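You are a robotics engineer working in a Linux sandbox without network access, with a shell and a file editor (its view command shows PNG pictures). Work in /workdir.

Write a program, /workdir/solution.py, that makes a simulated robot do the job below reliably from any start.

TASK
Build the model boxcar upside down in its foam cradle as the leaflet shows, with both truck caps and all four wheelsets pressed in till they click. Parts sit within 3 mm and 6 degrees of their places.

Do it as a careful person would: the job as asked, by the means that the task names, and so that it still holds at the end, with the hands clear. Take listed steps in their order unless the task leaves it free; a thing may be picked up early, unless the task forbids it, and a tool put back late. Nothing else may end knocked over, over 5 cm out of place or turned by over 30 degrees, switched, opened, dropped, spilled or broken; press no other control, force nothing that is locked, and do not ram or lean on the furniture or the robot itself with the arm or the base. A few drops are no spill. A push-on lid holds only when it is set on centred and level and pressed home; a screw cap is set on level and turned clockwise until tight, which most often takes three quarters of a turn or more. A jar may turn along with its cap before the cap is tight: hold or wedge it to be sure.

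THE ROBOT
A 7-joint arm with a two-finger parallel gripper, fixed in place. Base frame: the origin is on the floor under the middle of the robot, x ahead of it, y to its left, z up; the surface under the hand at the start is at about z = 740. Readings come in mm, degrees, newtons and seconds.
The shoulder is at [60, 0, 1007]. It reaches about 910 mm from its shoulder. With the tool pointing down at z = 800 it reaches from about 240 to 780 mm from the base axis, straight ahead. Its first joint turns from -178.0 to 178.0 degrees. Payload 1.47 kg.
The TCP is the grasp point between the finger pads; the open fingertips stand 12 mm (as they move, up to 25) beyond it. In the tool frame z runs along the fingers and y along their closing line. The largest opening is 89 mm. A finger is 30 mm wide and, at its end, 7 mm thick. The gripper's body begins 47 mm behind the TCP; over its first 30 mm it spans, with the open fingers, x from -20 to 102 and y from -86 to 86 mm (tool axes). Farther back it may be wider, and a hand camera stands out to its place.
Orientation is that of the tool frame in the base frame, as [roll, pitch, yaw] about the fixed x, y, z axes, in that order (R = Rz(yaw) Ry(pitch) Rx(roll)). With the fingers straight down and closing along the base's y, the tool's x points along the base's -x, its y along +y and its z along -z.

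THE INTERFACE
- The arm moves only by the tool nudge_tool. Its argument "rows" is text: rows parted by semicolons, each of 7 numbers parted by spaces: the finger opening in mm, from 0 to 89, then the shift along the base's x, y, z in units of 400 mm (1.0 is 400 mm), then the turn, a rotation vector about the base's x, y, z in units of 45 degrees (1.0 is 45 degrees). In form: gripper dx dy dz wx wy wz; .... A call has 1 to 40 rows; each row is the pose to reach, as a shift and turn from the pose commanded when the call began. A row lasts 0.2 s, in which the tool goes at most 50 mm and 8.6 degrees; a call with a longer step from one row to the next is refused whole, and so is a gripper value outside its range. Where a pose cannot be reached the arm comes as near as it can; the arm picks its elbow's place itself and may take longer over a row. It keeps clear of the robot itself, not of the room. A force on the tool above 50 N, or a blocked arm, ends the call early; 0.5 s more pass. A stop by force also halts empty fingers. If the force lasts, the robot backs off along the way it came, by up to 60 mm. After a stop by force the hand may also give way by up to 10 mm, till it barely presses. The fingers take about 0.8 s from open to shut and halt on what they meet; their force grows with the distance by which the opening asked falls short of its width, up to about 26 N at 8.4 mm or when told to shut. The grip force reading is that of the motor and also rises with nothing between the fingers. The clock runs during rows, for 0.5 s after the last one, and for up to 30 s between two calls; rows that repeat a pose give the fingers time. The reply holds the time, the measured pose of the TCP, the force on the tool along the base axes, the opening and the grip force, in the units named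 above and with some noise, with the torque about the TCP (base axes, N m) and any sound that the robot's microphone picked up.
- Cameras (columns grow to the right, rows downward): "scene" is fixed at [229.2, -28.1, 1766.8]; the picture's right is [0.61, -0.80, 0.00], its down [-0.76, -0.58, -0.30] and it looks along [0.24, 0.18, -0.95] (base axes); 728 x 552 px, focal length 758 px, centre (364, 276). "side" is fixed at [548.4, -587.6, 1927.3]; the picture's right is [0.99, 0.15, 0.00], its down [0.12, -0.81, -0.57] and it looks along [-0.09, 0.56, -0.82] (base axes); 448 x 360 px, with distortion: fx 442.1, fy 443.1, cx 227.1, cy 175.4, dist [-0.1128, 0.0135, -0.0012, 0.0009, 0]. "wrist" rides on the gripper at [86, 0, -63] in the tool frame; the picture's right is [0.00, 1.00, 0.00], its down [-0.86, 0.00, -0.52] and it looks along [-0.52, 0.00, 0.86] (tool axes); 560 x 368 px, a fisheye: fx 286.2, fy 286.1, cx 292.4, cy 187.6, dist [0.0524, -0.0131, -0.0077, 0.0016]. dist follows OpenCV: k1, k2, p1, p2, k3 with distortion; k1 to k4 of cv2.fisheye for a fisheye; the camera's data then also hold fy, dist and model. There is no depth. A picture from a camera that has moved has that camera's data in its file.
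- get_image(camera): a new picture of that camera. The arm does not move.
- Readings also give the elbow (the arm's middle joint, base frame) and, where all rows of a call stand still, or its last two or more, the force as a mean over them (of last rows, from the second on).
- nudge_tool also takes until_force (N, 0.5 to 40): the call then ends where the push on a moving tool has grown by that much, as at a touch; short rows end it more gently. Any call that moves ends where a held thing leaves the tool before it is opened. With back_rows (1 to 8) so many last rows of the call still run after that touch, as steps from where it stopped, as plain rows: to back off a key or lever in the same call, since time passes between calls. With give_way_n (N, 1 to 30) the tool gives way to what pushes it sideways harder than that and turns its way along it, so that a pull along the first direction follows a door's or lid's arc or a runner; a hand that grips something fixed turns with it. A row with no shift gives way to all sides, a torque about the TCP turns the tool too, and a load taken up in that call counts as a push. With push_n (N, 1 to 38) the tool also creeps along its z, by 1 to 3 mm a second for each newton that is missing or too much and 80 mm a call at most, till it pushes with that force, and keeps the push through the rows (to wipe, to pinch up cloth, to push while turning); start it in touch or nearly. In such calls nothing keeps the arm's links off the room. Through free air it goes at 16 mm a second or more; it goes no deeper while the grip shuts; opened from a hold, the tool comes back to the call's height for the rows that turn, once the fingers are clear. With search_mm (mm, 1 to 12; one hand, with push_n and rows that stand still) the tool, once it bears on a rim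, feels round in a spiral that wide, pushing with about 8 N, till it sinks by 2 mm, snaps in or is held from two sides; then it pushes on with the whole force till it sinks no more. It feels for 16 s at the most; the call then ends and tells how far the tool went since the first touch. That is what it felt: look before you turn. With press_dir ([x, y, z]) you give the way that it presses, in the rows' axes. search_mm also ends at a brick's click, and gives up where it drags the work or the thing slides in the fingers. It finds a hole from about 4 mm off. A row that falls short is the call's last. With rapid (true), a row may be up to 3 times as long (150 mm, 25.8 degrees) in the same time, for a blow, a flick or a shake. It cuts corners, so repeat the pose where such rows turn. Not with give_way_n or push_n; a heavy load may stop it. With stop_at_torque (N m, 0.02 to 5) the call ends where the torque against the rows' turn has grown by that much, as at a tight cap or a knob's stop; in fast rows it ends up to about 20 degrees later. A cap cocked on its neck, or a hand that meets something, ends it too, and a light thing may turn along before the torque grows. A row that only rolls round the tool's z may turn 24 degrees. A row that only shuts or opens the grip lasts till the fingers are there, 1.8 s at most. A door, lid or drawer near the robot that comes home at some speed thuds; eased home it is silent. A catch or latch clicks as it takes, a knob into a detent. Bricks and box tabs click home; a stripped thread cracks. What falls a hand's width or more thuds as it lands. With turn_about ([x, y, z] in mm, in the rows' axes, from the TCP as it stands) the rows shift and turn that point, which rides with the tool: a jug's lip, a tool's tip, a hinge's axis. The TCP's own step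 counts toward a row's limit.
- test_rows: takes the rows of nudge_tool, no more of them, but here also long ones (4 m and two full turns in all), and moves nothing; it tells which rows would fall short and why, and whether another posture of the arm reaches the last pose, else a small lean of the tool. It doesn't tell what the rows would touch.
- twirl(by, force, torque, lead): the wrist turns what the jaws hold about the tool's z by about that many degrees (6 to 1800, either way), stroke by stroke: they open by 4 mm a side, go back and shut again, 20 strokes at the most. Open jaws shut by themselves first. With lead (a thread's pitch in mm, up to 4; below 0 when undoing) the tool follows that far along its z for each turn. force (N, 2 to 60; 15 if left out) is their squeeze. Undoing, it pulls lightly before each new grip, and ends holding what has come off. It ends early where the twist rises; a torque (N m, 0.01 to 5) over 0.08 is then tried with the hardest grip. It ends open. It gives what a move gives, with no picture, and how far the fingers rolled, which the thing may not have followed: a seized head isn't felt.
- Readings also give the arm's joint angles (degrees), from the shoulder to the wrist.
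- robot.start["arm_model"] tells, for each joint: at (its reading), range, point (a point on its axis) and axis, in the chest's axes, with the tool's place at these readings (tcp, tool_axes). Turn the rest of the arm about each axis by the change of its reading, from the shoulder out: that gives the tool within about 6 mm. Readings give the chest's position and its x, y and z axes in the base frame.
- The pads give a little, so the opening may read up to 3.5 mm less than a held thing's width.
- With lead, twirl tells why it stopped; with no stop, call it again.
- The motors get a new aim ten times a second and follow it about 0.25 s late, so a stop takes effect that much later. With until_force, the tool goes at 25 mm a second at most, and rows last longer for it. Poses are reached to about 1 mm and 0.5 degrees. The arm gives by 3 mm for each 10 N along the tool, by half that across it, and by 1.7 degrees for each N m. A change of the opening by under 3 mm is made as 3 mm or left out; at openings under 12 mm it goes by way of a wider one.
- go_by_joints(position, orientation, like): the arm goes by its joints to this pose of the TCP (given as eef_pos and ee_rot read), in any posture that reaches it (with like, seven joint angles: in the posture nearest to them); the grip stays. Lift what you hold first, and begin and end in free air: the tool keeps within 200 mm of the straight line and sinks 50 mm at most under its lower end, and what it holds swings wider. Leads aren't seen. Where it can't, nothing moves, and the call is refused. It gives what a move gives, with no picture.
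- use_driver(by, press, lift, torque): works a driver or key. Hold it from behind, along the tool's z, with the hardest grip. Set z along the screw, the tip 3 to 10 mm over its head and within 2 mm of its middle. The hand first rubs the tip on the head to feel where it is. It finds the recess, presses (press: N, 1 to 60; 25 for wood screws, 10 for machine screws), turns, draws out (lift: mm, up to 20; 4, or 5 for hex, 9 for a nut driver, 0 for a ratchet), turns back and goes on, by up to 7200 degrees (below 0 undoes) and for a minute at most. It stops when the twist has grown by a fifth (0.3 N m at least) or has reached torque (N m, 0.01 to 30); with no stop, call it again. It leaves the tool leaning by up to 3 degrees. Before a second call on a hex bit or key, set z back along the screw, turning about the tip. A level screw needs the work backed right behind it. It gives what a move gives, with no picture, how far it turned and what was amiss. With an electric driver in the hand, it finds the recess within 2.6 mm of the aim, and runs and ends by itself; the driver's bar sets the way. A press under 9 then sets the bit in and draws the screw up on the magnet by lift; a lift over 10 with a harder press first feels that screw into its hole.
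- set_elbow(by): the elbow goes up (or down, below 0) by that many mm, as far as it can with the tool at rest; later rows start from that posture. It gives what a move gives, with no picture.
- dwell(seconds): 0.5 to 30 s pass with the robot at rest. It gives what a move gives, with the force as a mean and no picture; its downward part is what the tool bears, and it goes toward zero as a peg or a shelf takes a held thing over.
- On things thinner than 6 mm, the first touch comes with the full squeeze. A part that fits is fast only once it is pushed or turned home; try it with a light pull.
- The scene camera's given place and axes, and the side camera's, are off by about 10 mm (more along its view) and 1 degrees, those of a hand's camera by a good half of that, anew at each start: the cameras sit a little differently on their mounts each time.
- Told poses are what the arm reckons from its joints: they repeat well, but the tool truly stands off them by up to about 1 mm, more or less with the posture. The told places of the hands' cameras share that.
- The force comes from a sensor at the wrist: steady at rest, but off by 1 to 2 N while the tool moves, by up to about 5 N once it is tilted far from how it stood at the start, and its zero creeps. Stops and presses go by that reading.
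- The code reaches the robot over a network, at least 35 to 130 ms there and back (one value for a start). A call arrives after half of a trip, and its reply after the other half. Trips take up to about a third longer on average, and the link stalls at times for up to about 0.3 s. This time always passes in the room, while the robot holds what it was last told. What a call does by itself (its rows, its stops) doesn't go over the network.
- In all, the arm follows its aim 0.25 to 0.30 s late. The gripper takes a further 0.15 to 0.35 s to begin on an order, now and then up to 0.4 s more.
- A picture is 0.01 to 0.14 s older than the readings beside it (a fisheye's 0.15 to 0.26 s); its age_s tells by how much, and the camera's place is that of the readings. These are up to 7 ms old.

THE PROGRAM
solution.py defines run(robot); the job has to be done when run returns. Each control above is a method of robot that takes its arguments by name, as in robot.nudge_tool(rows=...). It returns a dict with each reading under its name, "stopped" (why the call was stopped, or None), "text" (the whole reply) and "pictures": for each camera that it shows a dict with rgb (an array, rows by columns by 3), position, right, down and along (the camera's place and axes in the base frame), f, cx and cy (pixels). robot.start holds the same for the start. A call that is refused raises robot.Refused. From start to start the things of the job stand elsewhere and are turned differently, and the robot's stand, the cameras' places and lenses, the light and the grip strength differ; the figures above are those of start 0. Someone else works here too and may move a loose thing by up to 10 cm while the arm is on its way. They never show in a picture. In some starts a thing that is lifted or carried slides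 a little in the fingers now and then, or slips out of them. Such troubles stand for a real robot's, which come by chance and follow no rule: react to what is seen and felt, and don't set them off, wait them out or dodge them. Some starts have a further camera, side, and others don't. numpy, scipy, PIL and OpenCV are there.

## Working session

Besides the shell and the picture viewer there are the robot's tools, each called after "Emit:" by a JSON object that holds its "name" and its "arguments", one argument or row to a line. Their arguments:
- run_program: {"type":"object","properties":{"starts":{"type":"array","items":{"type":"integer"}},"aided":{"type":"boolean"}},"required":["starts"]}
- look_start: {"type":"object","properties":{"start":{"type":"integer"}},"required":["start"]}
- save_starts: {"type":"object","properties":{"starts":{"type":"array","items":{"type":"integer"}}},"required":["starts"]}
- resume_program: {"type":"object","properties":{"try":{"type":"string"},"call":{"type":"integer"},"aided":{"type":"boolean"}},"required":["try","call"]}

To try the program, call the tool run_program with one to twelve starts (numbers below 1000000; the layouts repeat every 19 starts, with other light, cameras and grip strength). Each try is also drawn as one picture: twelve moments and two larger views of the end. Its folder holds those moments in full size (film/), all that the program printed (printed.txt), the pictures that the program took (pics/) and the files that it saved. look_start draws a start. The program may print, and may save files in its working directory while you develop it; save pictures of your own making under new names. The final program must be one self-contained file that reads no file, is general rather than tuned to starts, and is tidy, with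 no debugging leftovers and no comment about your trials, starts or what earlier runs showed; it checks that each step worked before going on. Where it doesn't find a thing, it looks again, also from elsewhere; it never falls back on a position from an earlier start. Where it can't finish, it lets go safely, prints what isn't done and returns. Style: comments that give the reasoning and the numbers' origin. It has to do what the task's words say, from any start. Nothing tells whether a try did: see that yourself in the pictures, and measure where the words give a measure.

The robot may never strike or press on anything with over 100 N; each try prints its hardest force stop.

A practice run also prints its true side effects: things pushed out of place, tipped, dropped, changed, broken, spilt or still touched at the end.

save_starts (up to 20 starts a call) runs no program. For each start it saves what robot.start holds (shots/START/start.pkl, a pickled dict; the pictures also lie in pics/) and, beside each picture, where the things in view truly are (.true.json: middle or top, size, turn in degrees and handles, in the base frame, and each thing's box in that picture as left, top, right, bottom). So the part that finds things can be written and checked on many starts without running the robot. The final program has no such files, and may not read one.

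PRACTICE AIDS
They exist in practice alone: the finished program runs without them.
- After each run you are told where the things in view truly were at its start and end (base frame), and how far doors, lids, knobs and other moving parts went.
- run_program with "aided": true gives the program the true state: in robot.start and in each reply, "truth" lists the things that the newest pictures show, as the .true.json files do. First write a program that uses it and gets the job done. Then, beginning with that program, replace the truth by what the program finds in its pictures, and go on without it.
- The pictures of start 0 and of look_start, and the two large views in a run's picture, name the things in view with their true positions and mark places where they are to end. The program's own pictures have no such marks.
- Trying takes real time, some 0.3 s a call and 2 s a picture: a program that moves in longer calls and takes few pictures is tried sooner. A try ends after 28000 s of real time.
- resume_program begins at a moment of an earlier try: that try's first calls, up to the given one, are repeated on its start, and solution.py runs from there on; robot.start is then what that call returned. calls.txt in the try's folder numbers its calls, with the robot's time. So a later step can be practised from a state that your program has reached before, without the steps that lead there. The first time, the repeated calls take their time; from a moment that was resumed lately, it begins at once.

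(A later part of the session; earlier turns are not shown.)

```bash
cd /workdir; cat src/k_build.py
```

```text
# ---------------------------------------------------------------- picking up and setting down

TOUCH = 2.0  # N; open fingers fold from about 3 N on their tips


class Picker:
    """Gets a part of the wanted kind into the hand, square and upright."""

    def __init__(self, pilot):
        self.pilot, self.arm, self.bench = pilot, pilot.arm, pilot.bench
        self.grasp, self.opening = None, None
        self.last_seen = self.bench.frame[:3, 3]
        self.missing = False  # whether a part has left the hand and is yet to be found
        self.in_vain = 0      # how many searches have found nothing
        self.upset = set()    # the kinds of which a part may have been turned over
        self.puzzling = set()  # the kinds of which a part did not stand up to a close look

    def next_part(self, kind, goal):
        """The loose part of this kind that is to be taken next, and its grasps, for a hand bound for that goal."""
        for _ in range(5):
            if self.missing or not self.bench.loose(kind):
                self.in_vain += not search(self.pilot, kind, self.last_seen, kind in self.upset)
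                self.missing = False
                if not self.bench.loose(kind) or self.in_vain > 2:
                    break
            options = [(thing, ranked_grasps(thing, self.bench, Posture(goal).wind)) for thing in self.bench.loose(kind)]
            # One that lies askew may be in the way. Else it is the one that is surest and easiest.
            thing, grasps = min(options, key=lambda option: (not option[0].askew, (option[1][0][0] if option[1] else 250)
                                                             + 2000 * max(0, 0.5 - option[0].score)))
            self.last_seen = thing.middle()
            # From above, a part that is upside down looks much like one that isn't.
            if thing.sure or thing.sure is None and (kind not in self.upset or len(kind.rolls) > 1):
                return thing, grasps
            self.bench.forget(thing)
            self.missing = not examine(self.pilot, kind, thing.middle(), thing.T) and thing.askew
        raise Trouble(f"no loose {kind.name} was found")

    def take(self, thing, grasps):
        """One step towards holding the part. Tells whether it is now held so that it can be fitted."""
        if not self.hover(thing, grasps):
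            self.drag(thing)
        elif self.confirm(thing) and self.close_on(thing):
            if self.grasp.fits:
                return True
            self.set_down()
        return False

    def hover(self, thing, grasps):
        for _, self.grasp, self.opening in grasps:
            hover = self.grasp.tool(thing.T) @ flat(z=-HOVER)
            # Wide open, the fingers hide less.
            wide = not thing.askew and self.pilot.gap(Posture(hover), 89, self.bench.blocks()) > 10
            if self.pilot.travel(hover, 89 if wide else self.opening):
                return True
        return False

    def confirm(self, thing):
        """Has a close look at an upright part. Tells whether it still lies where it was last seen."""
        if thing.askew:
            dbg('approach', thing.kind.name, self.grasp)
            return True
        view, before = self.arm.look(), thing.T
        notice(view, self.bench)
        T, agreement = settle(view, thing.kind, thing.T, self.bench.level)
        dbg('approach', thing.kind.name, self.grasp, 'moved', untwist(inv(before) @ T), 'agree', round(agreement, 2), thing in self.bench.things)
        if agreement < 0.55 or thing not in self.bench.things:
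            self.bench.forget(thing)
            if thing.kind in self.puzzling and not thing.sure:
                self.doubt(thing)
                self.bench.things.append(thing)
            self.puzzling.add(thing.kind)
            return False
        # Of the headings that look alike, it keeps the one that the hand has been turned for.
        turn = yaw_of(T) - yaw_of(before)
        least_turn = wrap(turn, thing.kind.period) if thing.kind.period else 0
        thing.T = T @ flat(yaw=least_turn - turn)
        return norm((T - before)[:3, 3]) < 8 and abs(least_turn) < 12

    def drag(self, thing):
        """Pulls a part that the jaws can't get round out to open ground."""
        arm, pilot = self.arm, self.pilot
        if not thing.askew and any(map(pilot.travel, itertools.islice(pilot.viewpoints(thing.middle(), 170), 4))):
            arm.jaws(89)
            if not self.confirm(thing):
                return
        for tool, shift in itertools.islice(drags(thing, self.bench), 6):
            if pilot.travel(shifted(tool, 12 * UP), 0):
                if arm.feel(-18 * UP, TOUCH):
                    # By the arm's give, 1.5 mm further down it bears with about 5 N.
                    arm.go(shifted(arm.aim, -1.5 * UP))
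                    arm.go(shifted(arm.aim, shift), 5, rest=0, until_force=15)
                dbg('drag', thing.kind.name, shift, arm.stopped, (arm.tool - tool)[:3, 3])
                self.moved(thing, shifted(thing.T, (arm.tool - tool)[:3, 3] * [1, 1, 0]))
                arm.rise(30, 8)
                return
        dbg('no way', thing.kind.name)
        self.bench.forget(thing)  # it may have been seen wrongly, so it is looked for afresh

    def close_on(self, thing):
        """Goes down round the part, shuts the jaws and lifts. Tells whether the part came along."""
        arm, grasp = self.arm, self.grasp
        if room_for(grasp.tool(thing.T), self.opening, self.bench.blocks(without=[thing])) < -0.5:
            return False
        # The tips must not be lower than planned at any opening on the way to the grip.
        longest = max(tip_length(width) for width in np.linspace(grasp.width, self.opening, 5))
        goal = grasp.tool(thing.T) @ flat(z=tip_length(grasp.width) - longest)
        way = goal[:3, 2]
        arm.jaws(self.opening)
        if not arm.go(goal @ flat(z=-26), 10):
            return False
        # For a thin part the table is felt for, as the arm may be a millimetre off in height.
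        touched = arm.feel(way * (30 if grasp.thin else 26), TOUCH, 1.5)
        short, gone = (goal - arm.tool)[:3, 3] @ way, False
        dbg('down', touched, round(short, 2))
        if short < 2.5:
            if touched:
                arm.go(arm.aim @ flat(z=tip_length(self.opening) - longest - 0.7))
            arm.jaws(0)
            dbg('shut', arm.width, grasp.width)
            if grasp.width - 3.5 < arm.width < grasp.span + 2.5:
                self.pilot.held, self.pilot.in_hand = thing, grasp.in_hand
                arm.rise(30, 8)
                return self.holds()
            gone = arm.width < 1.5 and not thing.askew  # someone may have moved it since the last look
            arm.jaws(self.opening)
        arm.go(goal @ flat(z=-HOVER), 10)
        self.bench.balks.append(goal)
        self.doubt(thing)
        if gone:
            self.lose(thing, thing.middle())
        return False

    def doubt(self, thing):
        """The part was not as it seemed, and is to be examined before it is taken again."""
        self.upset.add(thing.kind)
        thing.sure = False

    def moved(self, thing, T):
        """Notes where a part has been put. One that was askew may have tipped any way."""
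        thing.T = T
        self.last_seen = thing.middle()
        if thing.askew:
            self.doubt(thing)

    def holds(self):
        """Whether the part is still between the fingers. If it isn't, it has to be looked for."""
        pilot = self.pilot
        if pilot.held and self.arm.width < max(1.5, self.grasp.width - 4):
            dbg('LOST', pilot.held.kind.name, apply(inv(self.bench.frame), self.arm.tool[:3, 3]))
            print('LOST', pilot.held.kind.name, len(self.arm.robot.log))
            self.lose(pilot.held, self.arm.tool[:3, 3])
            pilot.held = None
        return pilot.held is not None

    def lose(self, thing, place):
        self.doubt(thing)
        self.bench.forget(thing)
        self.last_seen, self.missing = place, True

    def spots(self):
        """Free spots well within reach for the held part, the nearest first: (tool, the part as it will lie)."""
        bench, grasp, thing = self.bench, self.grasp, self.pilot.held
        obstacles, aim = bench.blocks(without=[thing]), self.arm.aim
        points = bench.cells[::2, ::2].reshape(-1, 3)
        points = points[bench.over_table(points, 60) & (abs(norm((points - SHOULDER)[:, :2]) - 500) < 150)]
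        points = points[np.argsort(norm(points - aim[:3, 3]))]
        for spare, (release, lying) in itertools.product((30, 15), grasp.releases()):
            upright = lean_of(thing.kind.righted(lying)) < 10
            heading = swing_and_heading(aim)[1] - swing_and_heading(release)[1]
            # A part that will have to be turned further gets another heading each time.
            turns = sorted(range(-180, 180, 30), key=abs) if upright else RANDOM.permutation(range(0, 360, 30))
            tried = []
            for point, turn in itertools.product(points, turns):
                if len(tried) == 3:
                    break
                if any(norm(point - other) < 60 for other in tried):
                    continue
                tool, there = flat(*point, heading + turn) @ release, Thing(thing.kind, flat(*point, heading + turn) @ lying)
                # Turning a part over takes room for the leaning hand.
                if (clearance(there.blocks(), obstacles[1:], 99) > spare * (1 if upright else 2)
                        and abs(Posture(tool).wind) < 140 and room_for(tool, grasp.span + 12, obstacles) > 1):
                    there.T, there.askew = thing.kind.righted(there.T), not upright
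                    if there.askew or any(cost < 12 for cost, _, _ in ranked_grasps(there, bench, dearest=12, without=[thing])):
                        tried.append(point)
                        yield tool, there

    def set_down(self):
        """Puts the held part on the table, where there is room for a square and upright grasp."""
        arm, pilot, thing = self.arm, self.pilot, self.pilot.held
        for tool, there in itertools.islice(self.spots(), 18):
            if pilot.travel(shifted(tool, 10 * UP)):
                hit = arm.feel(-(10 if thing.askew else 16) * UP, TOUCH)
                dbg('set down', apply(inv(self.bench.frame), tool[:3, 3]), 'lean', round(180 - lean_of(tool)), '->', round(lean_of(there.T)), hit, round((arm.tool - tool)[2, 3], 1), arm.width)
                if not self.holds():
                    return
                self.let_go()
                return self.moved(thing, there.T)
            if not self.holds():
                return
        # There is no way to any such spot, so it goes down right here, to be taken some other way.
        arm.feel((self.bench.level - arm.tool[2, 3]) * UP, TOUCH, 3)
        dbg('put back', thing.kind.name)
        self.bench.balks.append(arm.tool)
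        self.let_go()
        self.lose(thing, arm.tool[:3, 3])

    def let_go(self):
        self.pilot.held = None
        self.arm.jaws(self.grasp.span + 12)
        self.arm.go(self.arm.aim @ flat(z=-HOVER), 10)


# ---------------------------------------------------------------- building

class Seat:
    """A part's place: on the body, or in the truck of another seat.

    The lead is how far over its place the part first meets the post, the pins or the slots.
    The side is the end of the body over which the hand's camera stands while the part goes in.
    """

    def __init__(self, kind, local, lead, side, truck=None):
        self.kind, self.local, self.lead, self.side, self.truck = kind, local, lead, side, truck
        self.thing, self.clicked, self.refused = None, False, False

    def pose(self, bench):
        return (self.truck.thing.T if self.truck else bench.body) @ self.local

    def settle(self, seen, bench):
        """Notes how the part was seen to sit. Its hole leaves it half a millimetre of play at most."""
        off = (inv(self.pose(bench)) @ seen)[:3, 3]
        turn = wrap(yaw_of(seen) - yaw_of(self.pose(bench)), self.kind.period or 360)
        self.thing.T = self.pose(bench) @ flat(*off[:2] * 0.5 / max(0.5, norm(off[:2])), 0, turn)

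    def takes(self, T, bench):
        """Whether a part at T lies in this seat. Heights are seen only to about 2 mm; a truck may have swivelled."""
        off = (T - self.pose(bench))[:3, 3]
        turn = 0 if self.kind in (CAP, TRUCK) else wrap(yaw_of(T) - yaw_of(self.pose(bench)), self.kind.period)
        return norm(off * [1, 1, 0.7]) < 2.5 and lean_of(T) < 4 and abs(turn) < 6

    def fill(self, bench):
        self.thing = Thing(self.kind, self.pose(bench), fitted=True)
        bench.things.append(self.thing)

    def swivel(self, bench):
        return wrap(yaw_of(self.thing.T) - yaw_of(bench.body), 180)

    def __str__(self):
        end = "" if self.kind.count == 1 else " at the " + ("left" if self.side < 0 else "right") + " end"
        return self.kind.name + end


def leaflet_steps():
    """The seats in the leaflet's order."""
    def on_posts(kind, z):
        return [Seat(kind, flat(side * POST, 0, z, 90 - 90 * side), POST_HEIGHT - z, side) for side in SIDES]

    trucks = on_posts(TRUCK, PLATE + RING)
    return [Seat(WEIGHT, flat(), 6, -1), Seat(UNDERFRAME, flat(), POST_HEIGHT, -1),
            *on_posts(COUPLER, PLATE), *trucks, *on_posts(CAP, PLATE + RING + BOLSTER),
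            *(Seat(WHEELSET, flat(end * SLOT, 0, AXLE), 6.5, truck.side, truck) for truck in trucks for end in SIDES)]


# How far a part may rest over its place when it is let go. A cap goes its last 1.2 mm only as it
# clicks. With a wheelset, the fingertips meet the side frames 1.7 mm before the pins are down.
SHORTFALL = {CAP: 1.2, WHEELSET: 1.7}


class Builder:
    def __init__(self, pilot):
        self.pilot, self.arm, self.bench = pilot, pilot.arm, pilot.bench
        self.picker, self.seats = Picker(pilot), leaflet_steps()

    def build(self):
        for seat in self.seats:
            self.fit_part(seat)
            snap(self.pilot)
        for seat in self.seats:
            if seat.kind is TRUCK:
                self.square(seat, 2)

    def fit_part(self, seat):
        """Works on one seat till its part is seen in it, and has clicked if it is one that does."""
        picker, bench, jostled = self.picker, self.bench, True
        for _ in range(25):
            thing, grasps = picker.next_part(seat.kind, self.over(seat.pose(bench), seat.side, 25))
            # Any work on a truck may swivel it, and a wheelset in the hand hides too much of it.
            if seat.truck and jostled and not thing.askew:
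                self.square(seat.truck, 4)
                jostled = False
            if seat.takes(thing.T, bench) and not seat.refused:
                dbg('adopt', seat)
                bench.forget(thing)  # it has fallen right into its place
                seat.fill(bench)
                seat.settle(thing.T, bench)
                self.arm.heard.clear()
            elif picker.take(thing, grasps):
                seat.refused, jostled = False, True
                self.put_in(seat)
                if seat.thing and not self.check(seat) and seat.kind not in SHORTFALL:
                    self.give_up(seat)
            # A part that has to click is felt for even where the picture leaves it in doubt.
            if seat.thing and (seat.kind not in SHORTFALL or any(self.click_home(seat) for _ in range(2))):
                return
            if seat.thing:
                seat.refused = True
                self.give_up(seat)
        raise Trouble(f"the {seat} would not go home")

    def give_up(self, seat):
        """The part is not home after all. It has to be found and taken again."""
        dbg('give up', seat)
        self.picker.lose(seat.thing, seat.thing.middle())
        thing, seat.thing = seat.thing, None
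        self.picker.missing = not examine(self.pilot, seat.kind, thing.middle(), thing.T)

    def unfinished(self):
        return [str(seat) for seat in self.seats if not seat.thing or (seat.kind in SHORTFALL and not seat.clicked)]

    # ---- measuring

    def fit_scene(self, view, side, extra, without=None):
        """Fits the model so far and any further sightings to a picture, each thing hiding the others.

        Tells whether the truck at this end was seen clearly.
        """
        bench, holding = self.bench, any(sighting.held for sighting in extra)
        view.slack = Guess(np.eye(4), [0.7, 0.7, 0.15, 0.05, 0.05, 0.15])
        body = Sighting(view, BODY, Guess(bench.body, [1e-3] * 6))
        parts = {seat: Sighting(view, seat.kind.shape, Guess(seat.thing.T, [0.3, 0.3, 0.05, 0.05, 0.05, 0.3]))
                 for seat in self.seats if seat.thing and seat.kind is not WEIGHT and seat is not without}
        everything = [body, *parts.values(), *extra]
        for sighting in everything:
            sighting.screens = [other for other in everything if other is not sighting]
        firm = [body] + [parts[seat] for seat in parts if seat.kind in (UNDERFRAME, COUPLER)]
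        register(firm)
        # A truck swivels freely on its post, and takes its wheelsets along.
        trucks = [seat for seat in parts if seat.kind is TRUCK and seat.side == side]
        for truck in trucks:
            T = flat(*truck.pose(bench)[:3, 3], yaw_of(truck.thing.T))
            parts[truck].guess = Guess(T, [0.1, 0.1, 0.05, 0.05, 0.05, 3])
            parts[truck].swivel(20 if holding else 90)
            for seat in parts:
                if seat.truck is truck:
                    parts[seat].guess = Guess(parts[truck].guess.T @ seat.local, [0.5, 0.5, 0.5, 1, 0.05, 2])
        others = [sighting for sighting in everything if sighting not in firm]
        if others:
            fit(others, [sighting.guess for sighting in others], (4, 3))
        fit(everything, [view.slack] + [sighting.guess for sighting in everything], (2, 1.5, 1.5))
        for truck in trucks:
            if parts[truck].agreement() > (0.62 if holding else 0.5):
                self.swivelled(truck, parts[truck].guess.T)
        NOTE.setdefault('fits', []).append((len(self.arm.robot.log), view.slack.T, [(s.guess.T, t.kind.name) for t, s in parts.items()], extra[0].guess.T if extra else None, extra and [k.name for k in KINDS if k.shape is extra[0].shape][0], extra and extra[0].held))
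        self.dev = 'slack %s body %.2f truck %s' % (untwist(view.slack.T)[[0, 1, 2, 5]], body.agreement(), [(round(wrap(yaw_of(t.thing.T) - yaw_of(bench.body), 180), 1), round(parts[t].agreement(), 2)) for t in trucks])
        return any(parts[truck].agreement() > 0.6 for truck in trucks)

    def measure(self, seat):
        """Fits the held part and the model in one picture: the tool's pose as the model sees it."""
        view = self.arm.look()
        held = fit_in_hand(view, seat.kind, self.picker.grasp.in_hand)
        self.fit_scene(view, seat.side, [held])
        dbg('measure', self.dev, 'hand', untwist(inv(self.picker.grasp.in_hand) @ held.guess.T), round(held.agreement(), 2))
        self.pilot.in_hand = held.guess.T
        return view.tool @ view.slack.T

    # ---- putting a part in

    def tool_at(self, seat):
        """The tool's pose that has the held part in its seat, with the camera beyond the body's end."""
        T, in_hand = seat.pose(self.bench), self.pilot.in_hand
        heading = yaw_of(self.bench.body) + 90 - 90 * seat.side
        if seat.kind is CAP:
            return flat(*T[:3, 3], heading - yaw_of(inv(in_hand))) @ inv(in_hand)
        tools = [T @ flat(yaw=yaw) @ inv(in_hand) for yaw in range(0, 360, seat.kind.period)]
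        return min(tools, key=lambda tool: abs(wrap(yaw_of(tool) - heading)))

    def line_up(self, seat):
        """Brings the part to 3 mm over where it may first touch. Returns the way from there into the seat."""
        arm, lags = self.arm, []
        for attempt in range(4):
            arm.follow([arm.aim] * 2)
            if not self.picker.holds():
                return None
            seen = self.measure(seat)
            if seat.truck and abs(seat.truck.swivel(self.bench)) > 15:
                return None  # the truck has to be turned back first
            # In the arm's own reckoning; it settles a few tenths of a millimetre off its aim.
            home = arm.tool @ inv(seen) @ self.tool_at(seat)
            lags.append(untwist(inv(arm.aim) @ arm.tool))
            goal = shifted(home, (seat.lead + 3) * UP) @ twist(-np.mean(lags, axis=0))
            off = untwist(inv(arm.tool) @ home)
            dbg('off', off)
            reach = max(seat.kind.high[0], 20)
            if attempt and np.hypot(off[0], abs(off[1]) + reach * np.radians(abs(off[5]))) < 0.6:
                break
            # Steps of under half a millimetre are not followed, so each correction comes from above.
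            arm.follow(stride(arm.aim, shifted(goal, 3 * UP), 30) + [shifted(goal, k * UP) for k in (3, 1.5, 0)])
        return home

    def put_in(self, seat):
        """Carries the held part to its seat and lowers it in. One that won't go in is put back on the table."""
        arm, pilot, picker = self.arm, self.pilot, self.picker
        arm.heard.clear()
        # It comes in high, as the part may have slid down in the jaws by all of the grip's depth.
        arrived = pilot.travel(shifted(self.tool_at(seat), (seat.lead + 15) * UP))
        for attempt in range(4 if arrived else 0):
            home = self.line_up(seat)
            if home is None:
                break
            # A coupler that lands on the post would soon swing in the jaws. A cap is let go just short of
            # its catch: one that meets it with a jolt latches there, too high, and leaves the truck loose.
            force, beyond = {COUPLER: (TOUCH, 3), CAP: (TOUCH, -2.2)}.get(seat.kind, (4, 3))
            arm.feel(((home - arm.tool)[2, 3] - beyond) * UP, force, 0.7 if seat.kind is CAP else 1.0)
            short = (arm.tool - home)[2, 3] - SHORTFALL.get(seat.kind, 0)
            dbg('sunk', seat, round(short, 2))
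            # Once it is well on the post, a part finds the rest of its way by itself.
            allowed = max(2.2, seat.lead / 2 - 1)
            # Feeling round for the hole would push a cap off the post's side, and swing the others in the jaws.
            if short > allowed and attempt and seat.kind in (WEIGHT, UNDERFRAME, TRUCK) and picker.holds():
                arm.push(8, search_mm=2.5)
                short = (arm.tool - home)[2, 3] - SHORTFALL.get(seat.kind, 0)
                dbg('search', round(short, 2))
                arm.aim = arm.tool
            if not picker.holds():
                return
            if short < allowed:
                self.bench.forget(pilot.held)
                pilot.held = None
                seat.fill(self.bench)
                arm.jaws(picker.grasp.width + 8)
                arm.rise(25, 6)
                return
            arm.go(shifted(arm.aim, ((home - arm.tool)[2, 3] + seat.lead + 6) * UP), 4)
        if picker.holds():
            picker.doubt(pilot.held)
            picker.set_down()

    def over(self, T, side, height):
        """The upright tool over this place of the model, with the camera beyond that end."""
        heading = yaw_of(self.bench.body) + 90 - 90 * side
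        return pose(T[:3, 3] + height * UP, downward(heading + wrap(yaw_of(T) - heading, 180)))

    def check(self, seat):
        """Looks whether the part that has just been let go lies in its seat."""
        T, kind = seat.pose(self.bench), seat.kind
        where = self.over(T @ flat(40), -seat.side, 65) if kind is COUPLER else self.over(T, seat.side, 65)
        if not self.pilot.travel(where, 70):
            return False
        part = Sighting(self.arm.look(), kind.shape, Guess(T, [0.5, 0.5, 1.5, 1, 0.1 if kind is WHEELSET else 1, 3]))
        if kind is TRUCK:
            part.swivel(90)
        self.fit_scene(part.view, seat.side, [part], without=seat)
        dbg('check', seat, self.dev, untwist(inv(seat.pose(self.bench)) @ part.guess.T), round(part.agreement(), 2))
        seen = part.agreement() > 0.5 and seat.takes(part.guess.T, self.bench)
        seat.settle(part.guess.T if seen else seat.pose(self.bench), self.bench)
        return seen

    # ---- pressing

    def click_home(self, seat):
        """Presses with the shut fingers, which are rigid, harder step by step and no more than to the click."""
        arm, T = self.arm, seat.pose(self.bench)
        if seat.kind is CAP:
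            T, top = flat(*T[:3, 3], yaw_of(self.bench.body)), CAP.high[2]
        else:
            # The 30 mm fingertips lie across the axle, moved out from the cap by 7 mm to clear it.
            T, top = T @ flat(7 * np.sign(seat.local[0, 3])), 2.25
        home = self.over(T, seat.side, top + tip_length(0))
        if not (self.pilot.travel(shifted(home, 14 * UP), 0) and arm.feel(-18 * UP, TOUCH)):
            return False
        short = (arm.tool - home)[2, 3]
        # A cap clicks at 8 to 11 N and a wheelset at 14 to 16 N. One that stands as low as it does when
        # it is home (0.3 and -2.1 mm, by touch) has clicked unheard, and is only made sure of.
        seat.clicked = abs(short - (0.3 if seat.kind is CAP else -2.1)) < 0.6
        for force in np.arange(8, 18 if seat.clicked else 28, 1.5) if abs(short) < 3.5 else ():
            arm.push(force)
            if {"snap", "click"} & set(arm.heard):
                seat.clicked = True
                break
        dbg('press', seat, round(short, 1), force if abs(short) < 3.5 else None, arm.heard, round((arm.tool - home)[2, 3], 1))
        arm.ease_off(32)
        if "pop" in arm.heard and seat.truck:
            # From about 20 N on an axle, the truck levers its cap off.
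            cap = next(other for other in self.seats if other.kind is CAP and other.side == seat.side)
            cap.clicked = False
            arm.heard.clear()
            if not self.click_home(cap):
                raise Trouble(f"the {cap} came off")
        return seat.clicked

    def square(self, seat, tolerance):
        """Makes sure that a truck is in line with the body, if need be with the jaws on its side frames."""
        arm, bench, felt = self.arm, self.bench, False
        for _ in range(4):
            if not self.pilot.travel(self.over(seat.pose(bench), seat.side, 65), 70):
                break
            seen = self.fit_scene(arm.look(), seat.side, [])
            dbg('final', self.dev)
            if abs(seat.swivel(bench)) < tolerance and (seen or felt):
                return
            # The pads do the last 12 degrees as they close, and the wrist the rest.
            goal = self.over(seat.pose(bench), seat.side, 7 + tip_length(48))
            turn = seat.swivel(bench) - np.clip(seat.swivel(bench), -12, 12)
            start = pose(goal[:3, 3], spin("z", turn) @ goal[:3, :3])
            if self.pilot.travel(shifted(start, 22 * UP)):
                arm.feel(-22 * UP, TOUCH, 2)
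                if (arm.tool - goal)[2, 3] < 4:
                    arm.jaws(44)
                    arm.go(pose(arm.aim[:3, 3], goal[:3, :3]), rest=2)
                    dbg('square', turn, arm.width)
                    felt = arm.width < 49  # the truck is 48 mm wide when it lies flat between the pads
                    if felt:
                        self.swivelled(seat, seat.pose(bench))
                    arm.jaws(70)
                arm.rise(30, 8)
        if abs(seat.swivel(bench)) > 5:
            raise Trouble(f"the {seat} stands askew")

    def swivelled(self, truck, T):
        """Notes how a truck stands. It takes its wheelsets along."""
        truck.settle(T, self.bench)
        for seat in self.seats:
            if seat.truck is truck and seat.thing:
                seat.thing.T = seat.pose(self.bench)
```

```bash
cd /workdir; cat src/i_stray.py; cat src/j_survey.py; cat src/l_main.py src/z_log.py
```

```text
# ---------------------------------------------------------------- finding a part that lies any way up

FOAM = Shape([box(-125, 125, -39, 39, 0, 29)])
PAINTED = Shape([box(-114, 114, -28, 28, 29, BODY_HEIGHT)])


def grown(mask, cells):
    return cv2.dilate(mask.astype(np.uint8), np.ones((2 * cells + 1,) * 2)) > 0


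def strangeness(plan, bench):
    """0 where the plan has the colour of what is known to be there, 1 where it has another."""
    eye = plan.view.camera()[:3, 3]
    layers = [(FOAM, bench.frame), (PAINTED, bench.frame)]
    layers += [(t.kind.shape, t.T) for t in sorted(bench.things, key=lambda t: t.middle()[2]) if t.score > 0.5]
    rays, front = unit(plan.points - eye), np.where(plan.shown & bench.over_table(plan.points, 3), 0, -1)
    for k, (shape, T) in enumerate(layers, 1):
        corners = unit(apply(T, shape.corners) - eye)
        axis = unit(corners.mean(0))
        mask = plan.framed & (rays @ axis > (corners @ axis).min())
        mask[mask] = shape.hides(apply(inv(T), eye + 900 * rays[mask]), apply(inv(T), eye))
        front[mask] = k
    strange = (front >= 0).astype(np.float32)
    for k in np.unique(front[front >= 0]):
        usual, near = np.median(plan.tints[front == k], axis=0), grown(front == k, 2)
        light, red, blue = (plan.tints[near] - usual).T
        # Shadows and side faces are darker by up to a half, and a little paler.
        odd = np.max([ramp(light, 0.15, 0.3), ramp(-light, 0.6, 0.9),
                      ramp(np.hypot(red, blue) - 0.25 * norm(usual[1:]), 0.05, 0.11)], axis=0)
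        strange[near] = np.minimum(strange[near], odd * (k == 0 or layers[k - 1][0] is not WHEELSET.shape))
    return cv2.medianBlur(strange, 3)


def votes_for(kind, plan, bench):
    """For a part speaks its own colour in a strange place; against it, a known thing of another colour."""
    strange = strangeness(plan, bench)
    alike = np.maximum(plan.maps[kind], strange * (kind is WHEELSET))
    votes = plan.framed * (strange * alike - (1 - alike) * (1 - 0.7 * strange))
    # A patch that is much wider than the part is something else.
    around = cv2.GaussianBlur(np.maximum(votes, 0), (0, 0), 16 if kind is UNDERFRAME else 6)
    return (votes - 2 * np.maximum(around - 0.55, 0)).astype(np.float32)


def hints(kind, plan, bench):
    """Where a picture shows something of this kind's colour that isn't known: (strength, point)."""
    votes = cv2.GaussianBlur(np.maximum(votes_for(kind, plan, bench), 0), (0, 0), 3 + kind.high[0] / 15)
    eye, blocks = plan.view.camera()[:3, 3], bench.blocks()
    votes *= bench.over_table(plan.points, -5)
    for _ in range(4):
        at = np.unravel_index(votes.argmax(), votes.shape)
        # It lies where its line of sight first meets something.
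        ray = np.linspace(eye, plan.points[at], 60)
        yield votes[at], ray[max(30, (~hidden(ray, eye, blocks)).sum() - 1)]
        votes[norm(plan.points - plan.points[at]) < 20 + kind.high[0]] = 0


class Hunt:
    """The search for a part's pose near a point, in pictures from several sides. It works on poses of the middle."""

    def __init__(self, kind, near, views, bench):
        self.kind, self.near, self.bench, self.plans = kind, near, bench, [Plan(view, bench) for view in views]
        self.votes = [votes_for(kind, plan, bench) for plan in self.plans]
        self.rows = kind.shape.rows[RANDOM.permutation(len(kind.shape.rows))[:120]] - [kind.middle, *np.zeros((3, 3))]
        self.inner = self.rows[:, 0] - 0.8 * (self.rows[:, 2] + self.rows[:, 3])
        self.radii = np.sqrt((self.inner**2).mean(0).sum() - (self.inner**2).mean(0))  # about its three axes
        # The votes that the part's edges could win in plain sight.
        plain = Guess(pose(near - kind.middle), np.ones(6))
        self.full = max(30, sum(Sighting(view, kind.shape, plain).outline().share.sum() for view in views))

    def colour(self, points, votes):
        """The mean vote of the pictures on these points."""
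        total = 0
        for plan, vote in zip(self.plans, votes):
            eye, corner = plan.view.camera()[:3, 3], plan.points[0, 0]
            rays = (points - eye) @ spin("z", plan.yaw)
            cells = (rays * ((corner - eye)[2] / rays[..., 2:]) + (eye - corner) @ spin("z", plan.yaw)) / plan.STEP
            total = total + cv2.remap(vote, cells[..., :2].astype(np.float32), None, cv2.INTER_LINEAR)
        return total / len(votes) - 0.3 * np.clip(self.bench.level - points[..., 2], 0, 5)

    def edges(self, poses):
        """How well the part's edges lie on edges of the pictures, in each of these poses."""
        total = 0
        for plan in self.plans:
            T = inv(plan.view.camera()) @ poses
            rows = np.einsum("nij,mkj->knmi", T[:, :3, :3], self.rows, optimize=True)
            points = rows[0] + T[:, None, :3, 3]
            uv = plan.view.project(points)
            normals = unit(plan.view.project(points + 0.1 * rows[1]) - uv)[..., ::-1] * [1, -1]
            faces = ((rows[2:] * points).sum(-1) < 0).sum(0)
            tensor = cv2.remap(plan.view.tensor, uv.astype(np.float32), None, cv2.INTER_LINEAR)
            total = total + (sharpness(tensor, normals, 20) ** 2 * np.choose(faces, (0, 1, 0.5))).mean(1)
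        return total / len(self.plans)

    def merit(self, poses, votes, sharp):
        points = np.swapaxes(poses[:, :3, :3] @ self.inner[:120 if sharp else 60].T, 1, 2) + poses[:, None, :3, 3]
        return self.colour(points, votes).mean(1) + (2 * self.edges(poses) if sharp else 0)

    def climb(self, poses, steps, blur, sharp):
        """Tries random moves of these sizes (mm) on each pose, and keeps what gains. The best come first."""
        votes = [cv2.GaussianBlur(vote, (0, 0), blur) for vote in self.votes]
        merits = self.merit(poses, votes, sharp)
        for step in steps:
            moves = RANDOM.normal(size=(len(poses), 6)) * (RANDOM.random((len(poses), 6)) < 0.5)
            tried = poses @ twists(moves * step * np.r_[1, 1, 1, np.degrees(1 / self.radii)])
            gains = self.merit(tried, votes, sharp) - merits
            poses[gains > 0], merits = tried[gains > 0], merits + np.maximum(gains, 0)
        return poses[np.argsort(-merits)]

    def distinct(self, poses, count, apart):
        """The first few of these poses that differ by so much."""
        spreads = poses[:, :3, :3] * self.inner.var(0) @ np.swapaxes(poses[:, :3, :3], 1, 2)
        marks = np.c_[poses[:, :3, 3], spreads.reshape(-1, 9) / self.radii.max()]
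        kept, left = [], np.arange(len(poses))
        while len(left) and len(kept) < count:
            kept.append(left[0])
            left = left[norm(marks[left] - marks[left[0]]) > apart]
        return poses[kept]

    def seeds(self, count=12000):
        """Random poses with a point of the part where the pictures agree on its colour."""
        steps = np.arange(-60, 60, 3.0)
        floor = grid_of(self.near[0] + steps, self.near[1] + steps) + self.bench.level * UP
        points = np.vstack([floor + z * UP for z in np.arange(2, 100, 4.0)])
        chances = np.clip(self.colour(points, self.votes), 0.001, 1) ** 3 * np.exp(-norm(points - self.near) / 25)
        poses = twists(np.c_[np.zeros((count, 5)), RANDOM.uniform(-180, 180, count)])
        # Most parts land about upright.
        poses[:, :3, :3] = poses[:, :3, :3] @ Rotation.from_quat(
            RANDOM.normal(size=(count, 4)) + RANDOM.choice([0, 8], (count, 1)) * [0, 0, 0, 1]).as_matrix()
        poses[:, :3, 3] = RANDOM.choice(points.reshape(-1, 3), count, p=(chances / chances.sum()).ravel())
        return poses @ twists(np.c_[-RANDOM.choice(self.inner, count), np.zeros((count, 3))])

    def leads(self):
        """The best poses of a random search, on the colours first and then on the edges."""
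        poses = self.climb(self.seeds(), [], 2, False)[:1000]
        poses = self.climb(poses, np.geomspace(5, 1, 50), 1, False)
        poses = self.climb(self.distinct(poses, 150, 2), np.geomspace(2, 0.5, 40), 0.5, True)
        # A part's outline looks much the same when it is turned over or end for end.
        turns = np.array([pose(turn=turn) for turn in Rotation.create_group("O").as_matrix()])
        poses = (self.distinct(poses, 8, 3)[:, None] @ turns).reshape(-1, 4, 4)
        poses = self.climb(poses, np.geomspace(3, 1, 30), 1, False)
        return self.climb(poses[:100], np.geomspace(2, 0.4, 70), 0.5, True)[:8]

    def judge(self, T, askew=True):
        """Fits the part from this pose to all the pictures. Returns it as a thing, with its merit."""
        kind, bench, sightings = self.kind, self.bench, []
        guess = Guess(T @ pose(-kind.middle), [3, 3, 3, 8, 8, 8] if askew else [3, 3, 0.3, 0.01, 0.01, 8])
        known = [(t.kind.shape, t.T) for t in bench.things if norm(t.middle() - T[:3, 3]) < 60 + t.kind.high[0]]
        for plan in self.plans:
            screens = [Sighting(plan.view, shape, Guess(S, np.ones(6))) for shape, S in known + [(BODY, bench.body)]]
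            sightings.append(Sighting(plan.view, kind.shape, guess, screens=screens))
        fit(sightings, [guess], (3, 2, 1.5, 1.5))
        thing = Thing(kind, kind.righted(guess.T), np.mean([s.agreement() for s in sightings]))
        thing.askew, thing.sure = askew, True
        # A part has to rest on something, and can't be within anything. The blocks are right to some 5 mm.
        afloat, within = clearance(thing.blocks(), bench.blocks()), -clearance(thing.blocks(), bench.fixed_blocks())
        thing.merit = (sum(s.evidence() for s in sightings) / self.full
                       + 0.3 * self.merit((guess.T @ pose(kind.middle))[None], self.votes, False)[0]
                       - 0.02 * max(0, afloat - 5, within - 7))
        return thing

    def find(self, expected=None):
        """The likeliest thing. An expected pose also tells between two that look alike."""
        def worth(thing):
            return thing.merit + (0 if expected is None else 0.02 * thing.T[:3, 2] @ expected[:3, 2])

        middle = pose(self.kind.middle)
        things = [] if expected is None else [self.judge(expected @ middle)]
        for _ in range(3):
            things += map(self.judge, self.leads())
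            best = max(things, key=worth)
            if best.merit > 0.4:
                break
        best = max([best] + [self.judge(best.T @ middle @ pose(turn=spin(axis, 180))) for axis in "xyz"], key=worth)
        # If it lies about upright on the table, it is likeliest to lie quite so.
        height = self.bench.level + self.kind.middle[2] - self.kind.low[2]
        upright = self.judge(flat(*best.middle()[:2], height, yaw_of(best.T)), askew=False)
        self.dev = [round(t.merit, 2) for t in (best, upright)]
        alike = lean_of(best.T) < 5 and norm(best.middle() - upright.middle()) < 3
        if alike or lean_of(best.T) < 20 and upright.merit > best.merit - 0.03:
            return upright
        # Shading can put a fit out by 15 degrees, but with nothing to lean on, a part lies on one of its faces.
        down = best.T[:3, :3] @ self.kind.rest(-best.T[2, :3])
        rested = tipping(down, -UP, best.middle()) @ best.T
        if down[2] < -0.93 and lean_of(rested) > 20 and clearance(best.blocks(), self.bench.blocks()[1:]) > 2:
            best.T = shifted(rested, (self.bench.level - apply(rested, self.kind.shape.corners)[:, 2].min()) * UP)
        return best


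def examine(pilot, kind, point, expected=None):
    """Looks at a place from three sides and enters the part that lies there. Tells whether there is one."""
    bench = pilot.bench
    for first in (True, False):
        views = [pilot.look_at(point, 260 if kind is UNDERFRAME else 180, side=bench.frame[:3, :3] @ unit(np.array(side)))
                 for side in ((0, -0.5, 0.87), (0.45, 0.05, 0.87), (-0.45, 0.05, 0.87))]
        if not any(views):
            return False
        hunt = Hunt(kind, point, [view for view in views if view], bench)
        thing = hunt.find(expected)
        dbg('examine', kind.name, apply(inv(bench.frame), point).round(), '->', apply(inv(bench.frame), thing.middle()).round(), 'askew' if thing.askew else 'flat', round(lean_of(thing.T)), hunt.dev, round(thing.score, 2))
        NOTE.setdefault('hunts', []).append((len(pilot.arm.robot.log), kind.name, point, expected, thing.T, sum(map(bool, views)), [(t.kind.name, t.T, t.score, t.fitted) for t in bench.things]))
        # A part in its true pose has a merit of 0.2 to 0.7; one that is fitted to something else, up to 0.15.
        if thing.merit < 0.16 - 0.06 * first or not bench.over_table(thing.middle(), -5):
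            return False
        if thing.merit > 0.3:
            break
        point, expected = thing.middle(), thing.T
    if thing.score < 0.5:
        return False
    bench.things = [t for t in bench.things if t.score > 0.5 or not t.overlaps(thing)] + [thing]
    return True


# ---------------------------------------------------------------- getting to know the bench

TABLE_HEIGHT = 740.0  # as told; the body is then touched to get its true height


def first_glance(pictures):
    """The body's rough pose from the pictures of cameras that have not been calibrated."""
    views = [View(picture, told_pose(picture), Guess(np.eye(4), np.ones(6))) for picture in pictures]
    body, _ = red_oblong(views, TABLE_HEIGHT + BODY_HEIGHT)
    # Its edges give the heading to a degree, but the arm may hide them from one camera or another.
    fitted = (body_in(view, body) for view in views)
    return next((flat(*body[:3, 3], yaw_of(T)) for T in fitted if T is not None), body)


def locate_body(arm):
    """Finds the body, and with it the true mount of the hand's camera: (pilot, views, body in each)."""
    body = first_glance(arm.robot.start["pictures"].values())
    pilot, views, found = Pilot(arm, Bench(body)), [], []
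    bench = pilot.bench
    pilot.leave_shelving()
    # Views from opposite sides tell an offset of the camera from an offset of the body.
    for distance, turn in ((260, 90), (190, 0), (190, 180), (260, 0), (260, 180)):
        view = pilot.look_at(bench.body[:3, 3], distance, yaw_of(bench.body) + turn)
        seen = body_in(view, bench.body) if view else None
        if seen is not None:
            if not found:
                bench.set_body(flat(*seen[:2, 3], bench.body[2, 3], yaw_of(seen)))
            found.append((view, inv(view.camera()) @ seen))
        if len(found) == 3:
            break
    else:
        raise Trouble("the boxcar's body was not found")
    bench.set_body(calibrate(found, arm.mount, bench.body)[0])
    above = bench.body @ pose((0, 0, tip_length(0) + 12), downward(180))
    if not (pilot.travel(above, 0) and arm.feel(-22 * UP, TOUCH)):
        raise Trouble("the body could not be touched")
    touched = flat(*bench.body[:2, 3], arm.tool[2, 3] - tip_length(0), yaw_of(bench.body))
    arm.rise(30)
    arm.jaws(89)
    bench.set_body(calibrate(found, arm.mount, touched)[0])
    return pilot, found


def survey(pilot, found):
    """Looks over the whole table. The far views of the body also fix its heading better."""
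    bench, views = pilot.bench, []
    # Six views from 270 mm cover the table; the first and the last take in the leaflet's corners.
    for x, y in ((-290, 80), (-280, -110), (-90, -120), (110, -120), (310, -110), (320, 80)):
        views.append(pilot.look_at(apply(bench.frame, (x, y, 0)), 270))
    views = [view for view in views if view]
    found = found + [(view, inv(view.camera()) @ bench.body) for view in views]
    bench.set_body(calibrate(found, pilot.arm.mount, bench.body)[0])
    views = [view for view, _ in found]
    for x, y, distance in ((-250, 40, 330), (250, 40, 330), (-200, 20, 230), (200, 20, 230)):
        leaflet, sure = find_leaflet(views, bench)
        if sure:
            break
        view = pilot.look_at(apply(bench.frame, (x, y, 0)), distance)
        views += [view] if view else []
    bench.leaflet = leaflet
    for view in views[3:]:
        notice(view, bench)


def sweep(pilot, near, distance):
    """Pictures of the table where it is marked as unseen, from near this point outwards."""
    bench = pilot.bench
    free = ~hidden(bench.cells + UP, bench.frame[:3, 3] + 1e5 * UP, bench.fixed_blocks())
    point = near
    for _ in range(14):
        bench.unseen[norm(bench.cells - point) < 40] = 0
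        view = pilot.look_at(point, distance)
        if view:
            yield view
        unseen = cv2.GaussianBlur(bench.unseen * free, (0, 0), 3) * bench.unseen * free
        if unseen.max() < 0.05:
            return
        point = bench.cells.reshape(-1, 3)[(unseen * np.exp(-norm(bench.cells - near) / 80)).argmax()]


def search(pilot, kind, near, fallen):
    """Looks near a point, then everywhere again from other heights, till it has found one more such part.

    A part that has fallen may lie any way up, so what has its colour is examined from several sides.
    """
    bench, known = pilot.bench, pilot.bench.loose(kind)
    near = near * [1, 1, 0] + bench.level * UP
    bench.unseen[norm(bench.cells - near) < 170] = 1
    leads, tried = [], []
    for distance, examinations in ((250, 2 * fallen), (230, 4), (180, 3)):
        for view in sweep(pilot, near, distance):
            plan = notice(view, bench)
            new = [thing for thing in bench.loose(kind) if thing not in known and thing.score > 0.45]
            dbg('search', kind.name, apply(inv(bench.frame), view.camera()[:3, 3])[:2], [round(t.score, 2) for t in new])
            if new:
                return True
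            # Most parts come to rest within some 120 mm of where they fell.
            leads += [(strength / (1 + (norm((point - near)[:2]) / 150) ** 2), point)
                      for strength, point in hints(kind, plan, bench) if strength > 0.2]
        for _ in range(examinations):
            leads = [(strength, point) for strength, point in leads if all(norm(point - other) > 35 for other in tried)]
            if leads:
                tried.append(max(leads, key=lambda lead: lead[0])[1])
                if examine(pilot, kind, tried[-1]):
                    return True
        bench.unseen[:] = 1
    return False

# ---------------------------------------------------------------- the job

def stand_clear(builder):
    """Lets go of what may still be in the hand, on the table if it can, and takes the hand away."""
    arm, pilot, bench = builder.arm, builder.pilot, builder.bench
    if builder.picker.holds():
        builder.picker.set_down()
    if not pilot.look_at(bench.body[:3, 3], 280):
        arm.rise(40)


def run(robot):
    builder = None
    try:
        pilot, found = locate_body(Arm(robot))
        survey(pilot, found)
        builder = Builder(pilot)
        bench = pilot.bench; NOTE['body'] = bench.body; NOTE['mount'] = pilot.arm.mount.T; NOTE['told'] = pilot.arm.told_mount; NOTE['leaflet'] = bench.leaflet; snap(pilot); dbg('things', [(t.kind.name[:7], round(t.score, 2)) for t in bench.things]); HOOK(builder)
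        builder.build()
    except (Trouble, robot.Refused) as trouble:
        print(f"Stopped: {trouble}.")
    undone = builder.unfinished() if builder else [str(seat) for seat in leaflet_steps()]
    print("Not done: " + ", ".join(undone) + "." if undone else "The boxcar is built.")
    if builder:
        try:
            stand_clear(builder)
        except (Trouble, robot.Refused) as trouble:
            print(f"The hand could not be taken away: {trouble}.")


# ---- development only
import pickle, time, traceback
NOTE = {}; _LOG = []
np.set_printoptions(precision=2, suppress=True, linewidth=200, legacy='1.25')
class Logged:
    def __init__(self, robot):
        self.robot, self.start, self.Refused, self.log = robot, robot.start, robot.Refused, []
    def __getattr__(self, name):
        def call(**kw):
            r = getattr(self.robot, name)(**kw)
            self.log.append((name, kw, r))
            return r
        return call
_out = open('dev.txt', 'w')
def dbg(*a):
    print(len(_LOG[0].log), *a, file=_out); _out.flush()
_run = run
def run(robot):
    r = Logged(robot); _LOG.append(r); t = time.process_time()
    try:
        _run(r)
    finally:
        print('cpu', round(time.process_time() - t), 'calls', len(r.log), 'pics', sum(n == 'get_image' for n, _, _ in r.log))
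        pickle.dump(dict(start=r.start, log=r.log, note=NOTE), open('log.pkl', 'wb'))
def snap(pilot):
    NOTE.setdefault('states', []).append((len(pilot.arm.robot.log), [(t.kind.name, t.T, t.score, t.fitted) for t in pilot.bench.things]))
```

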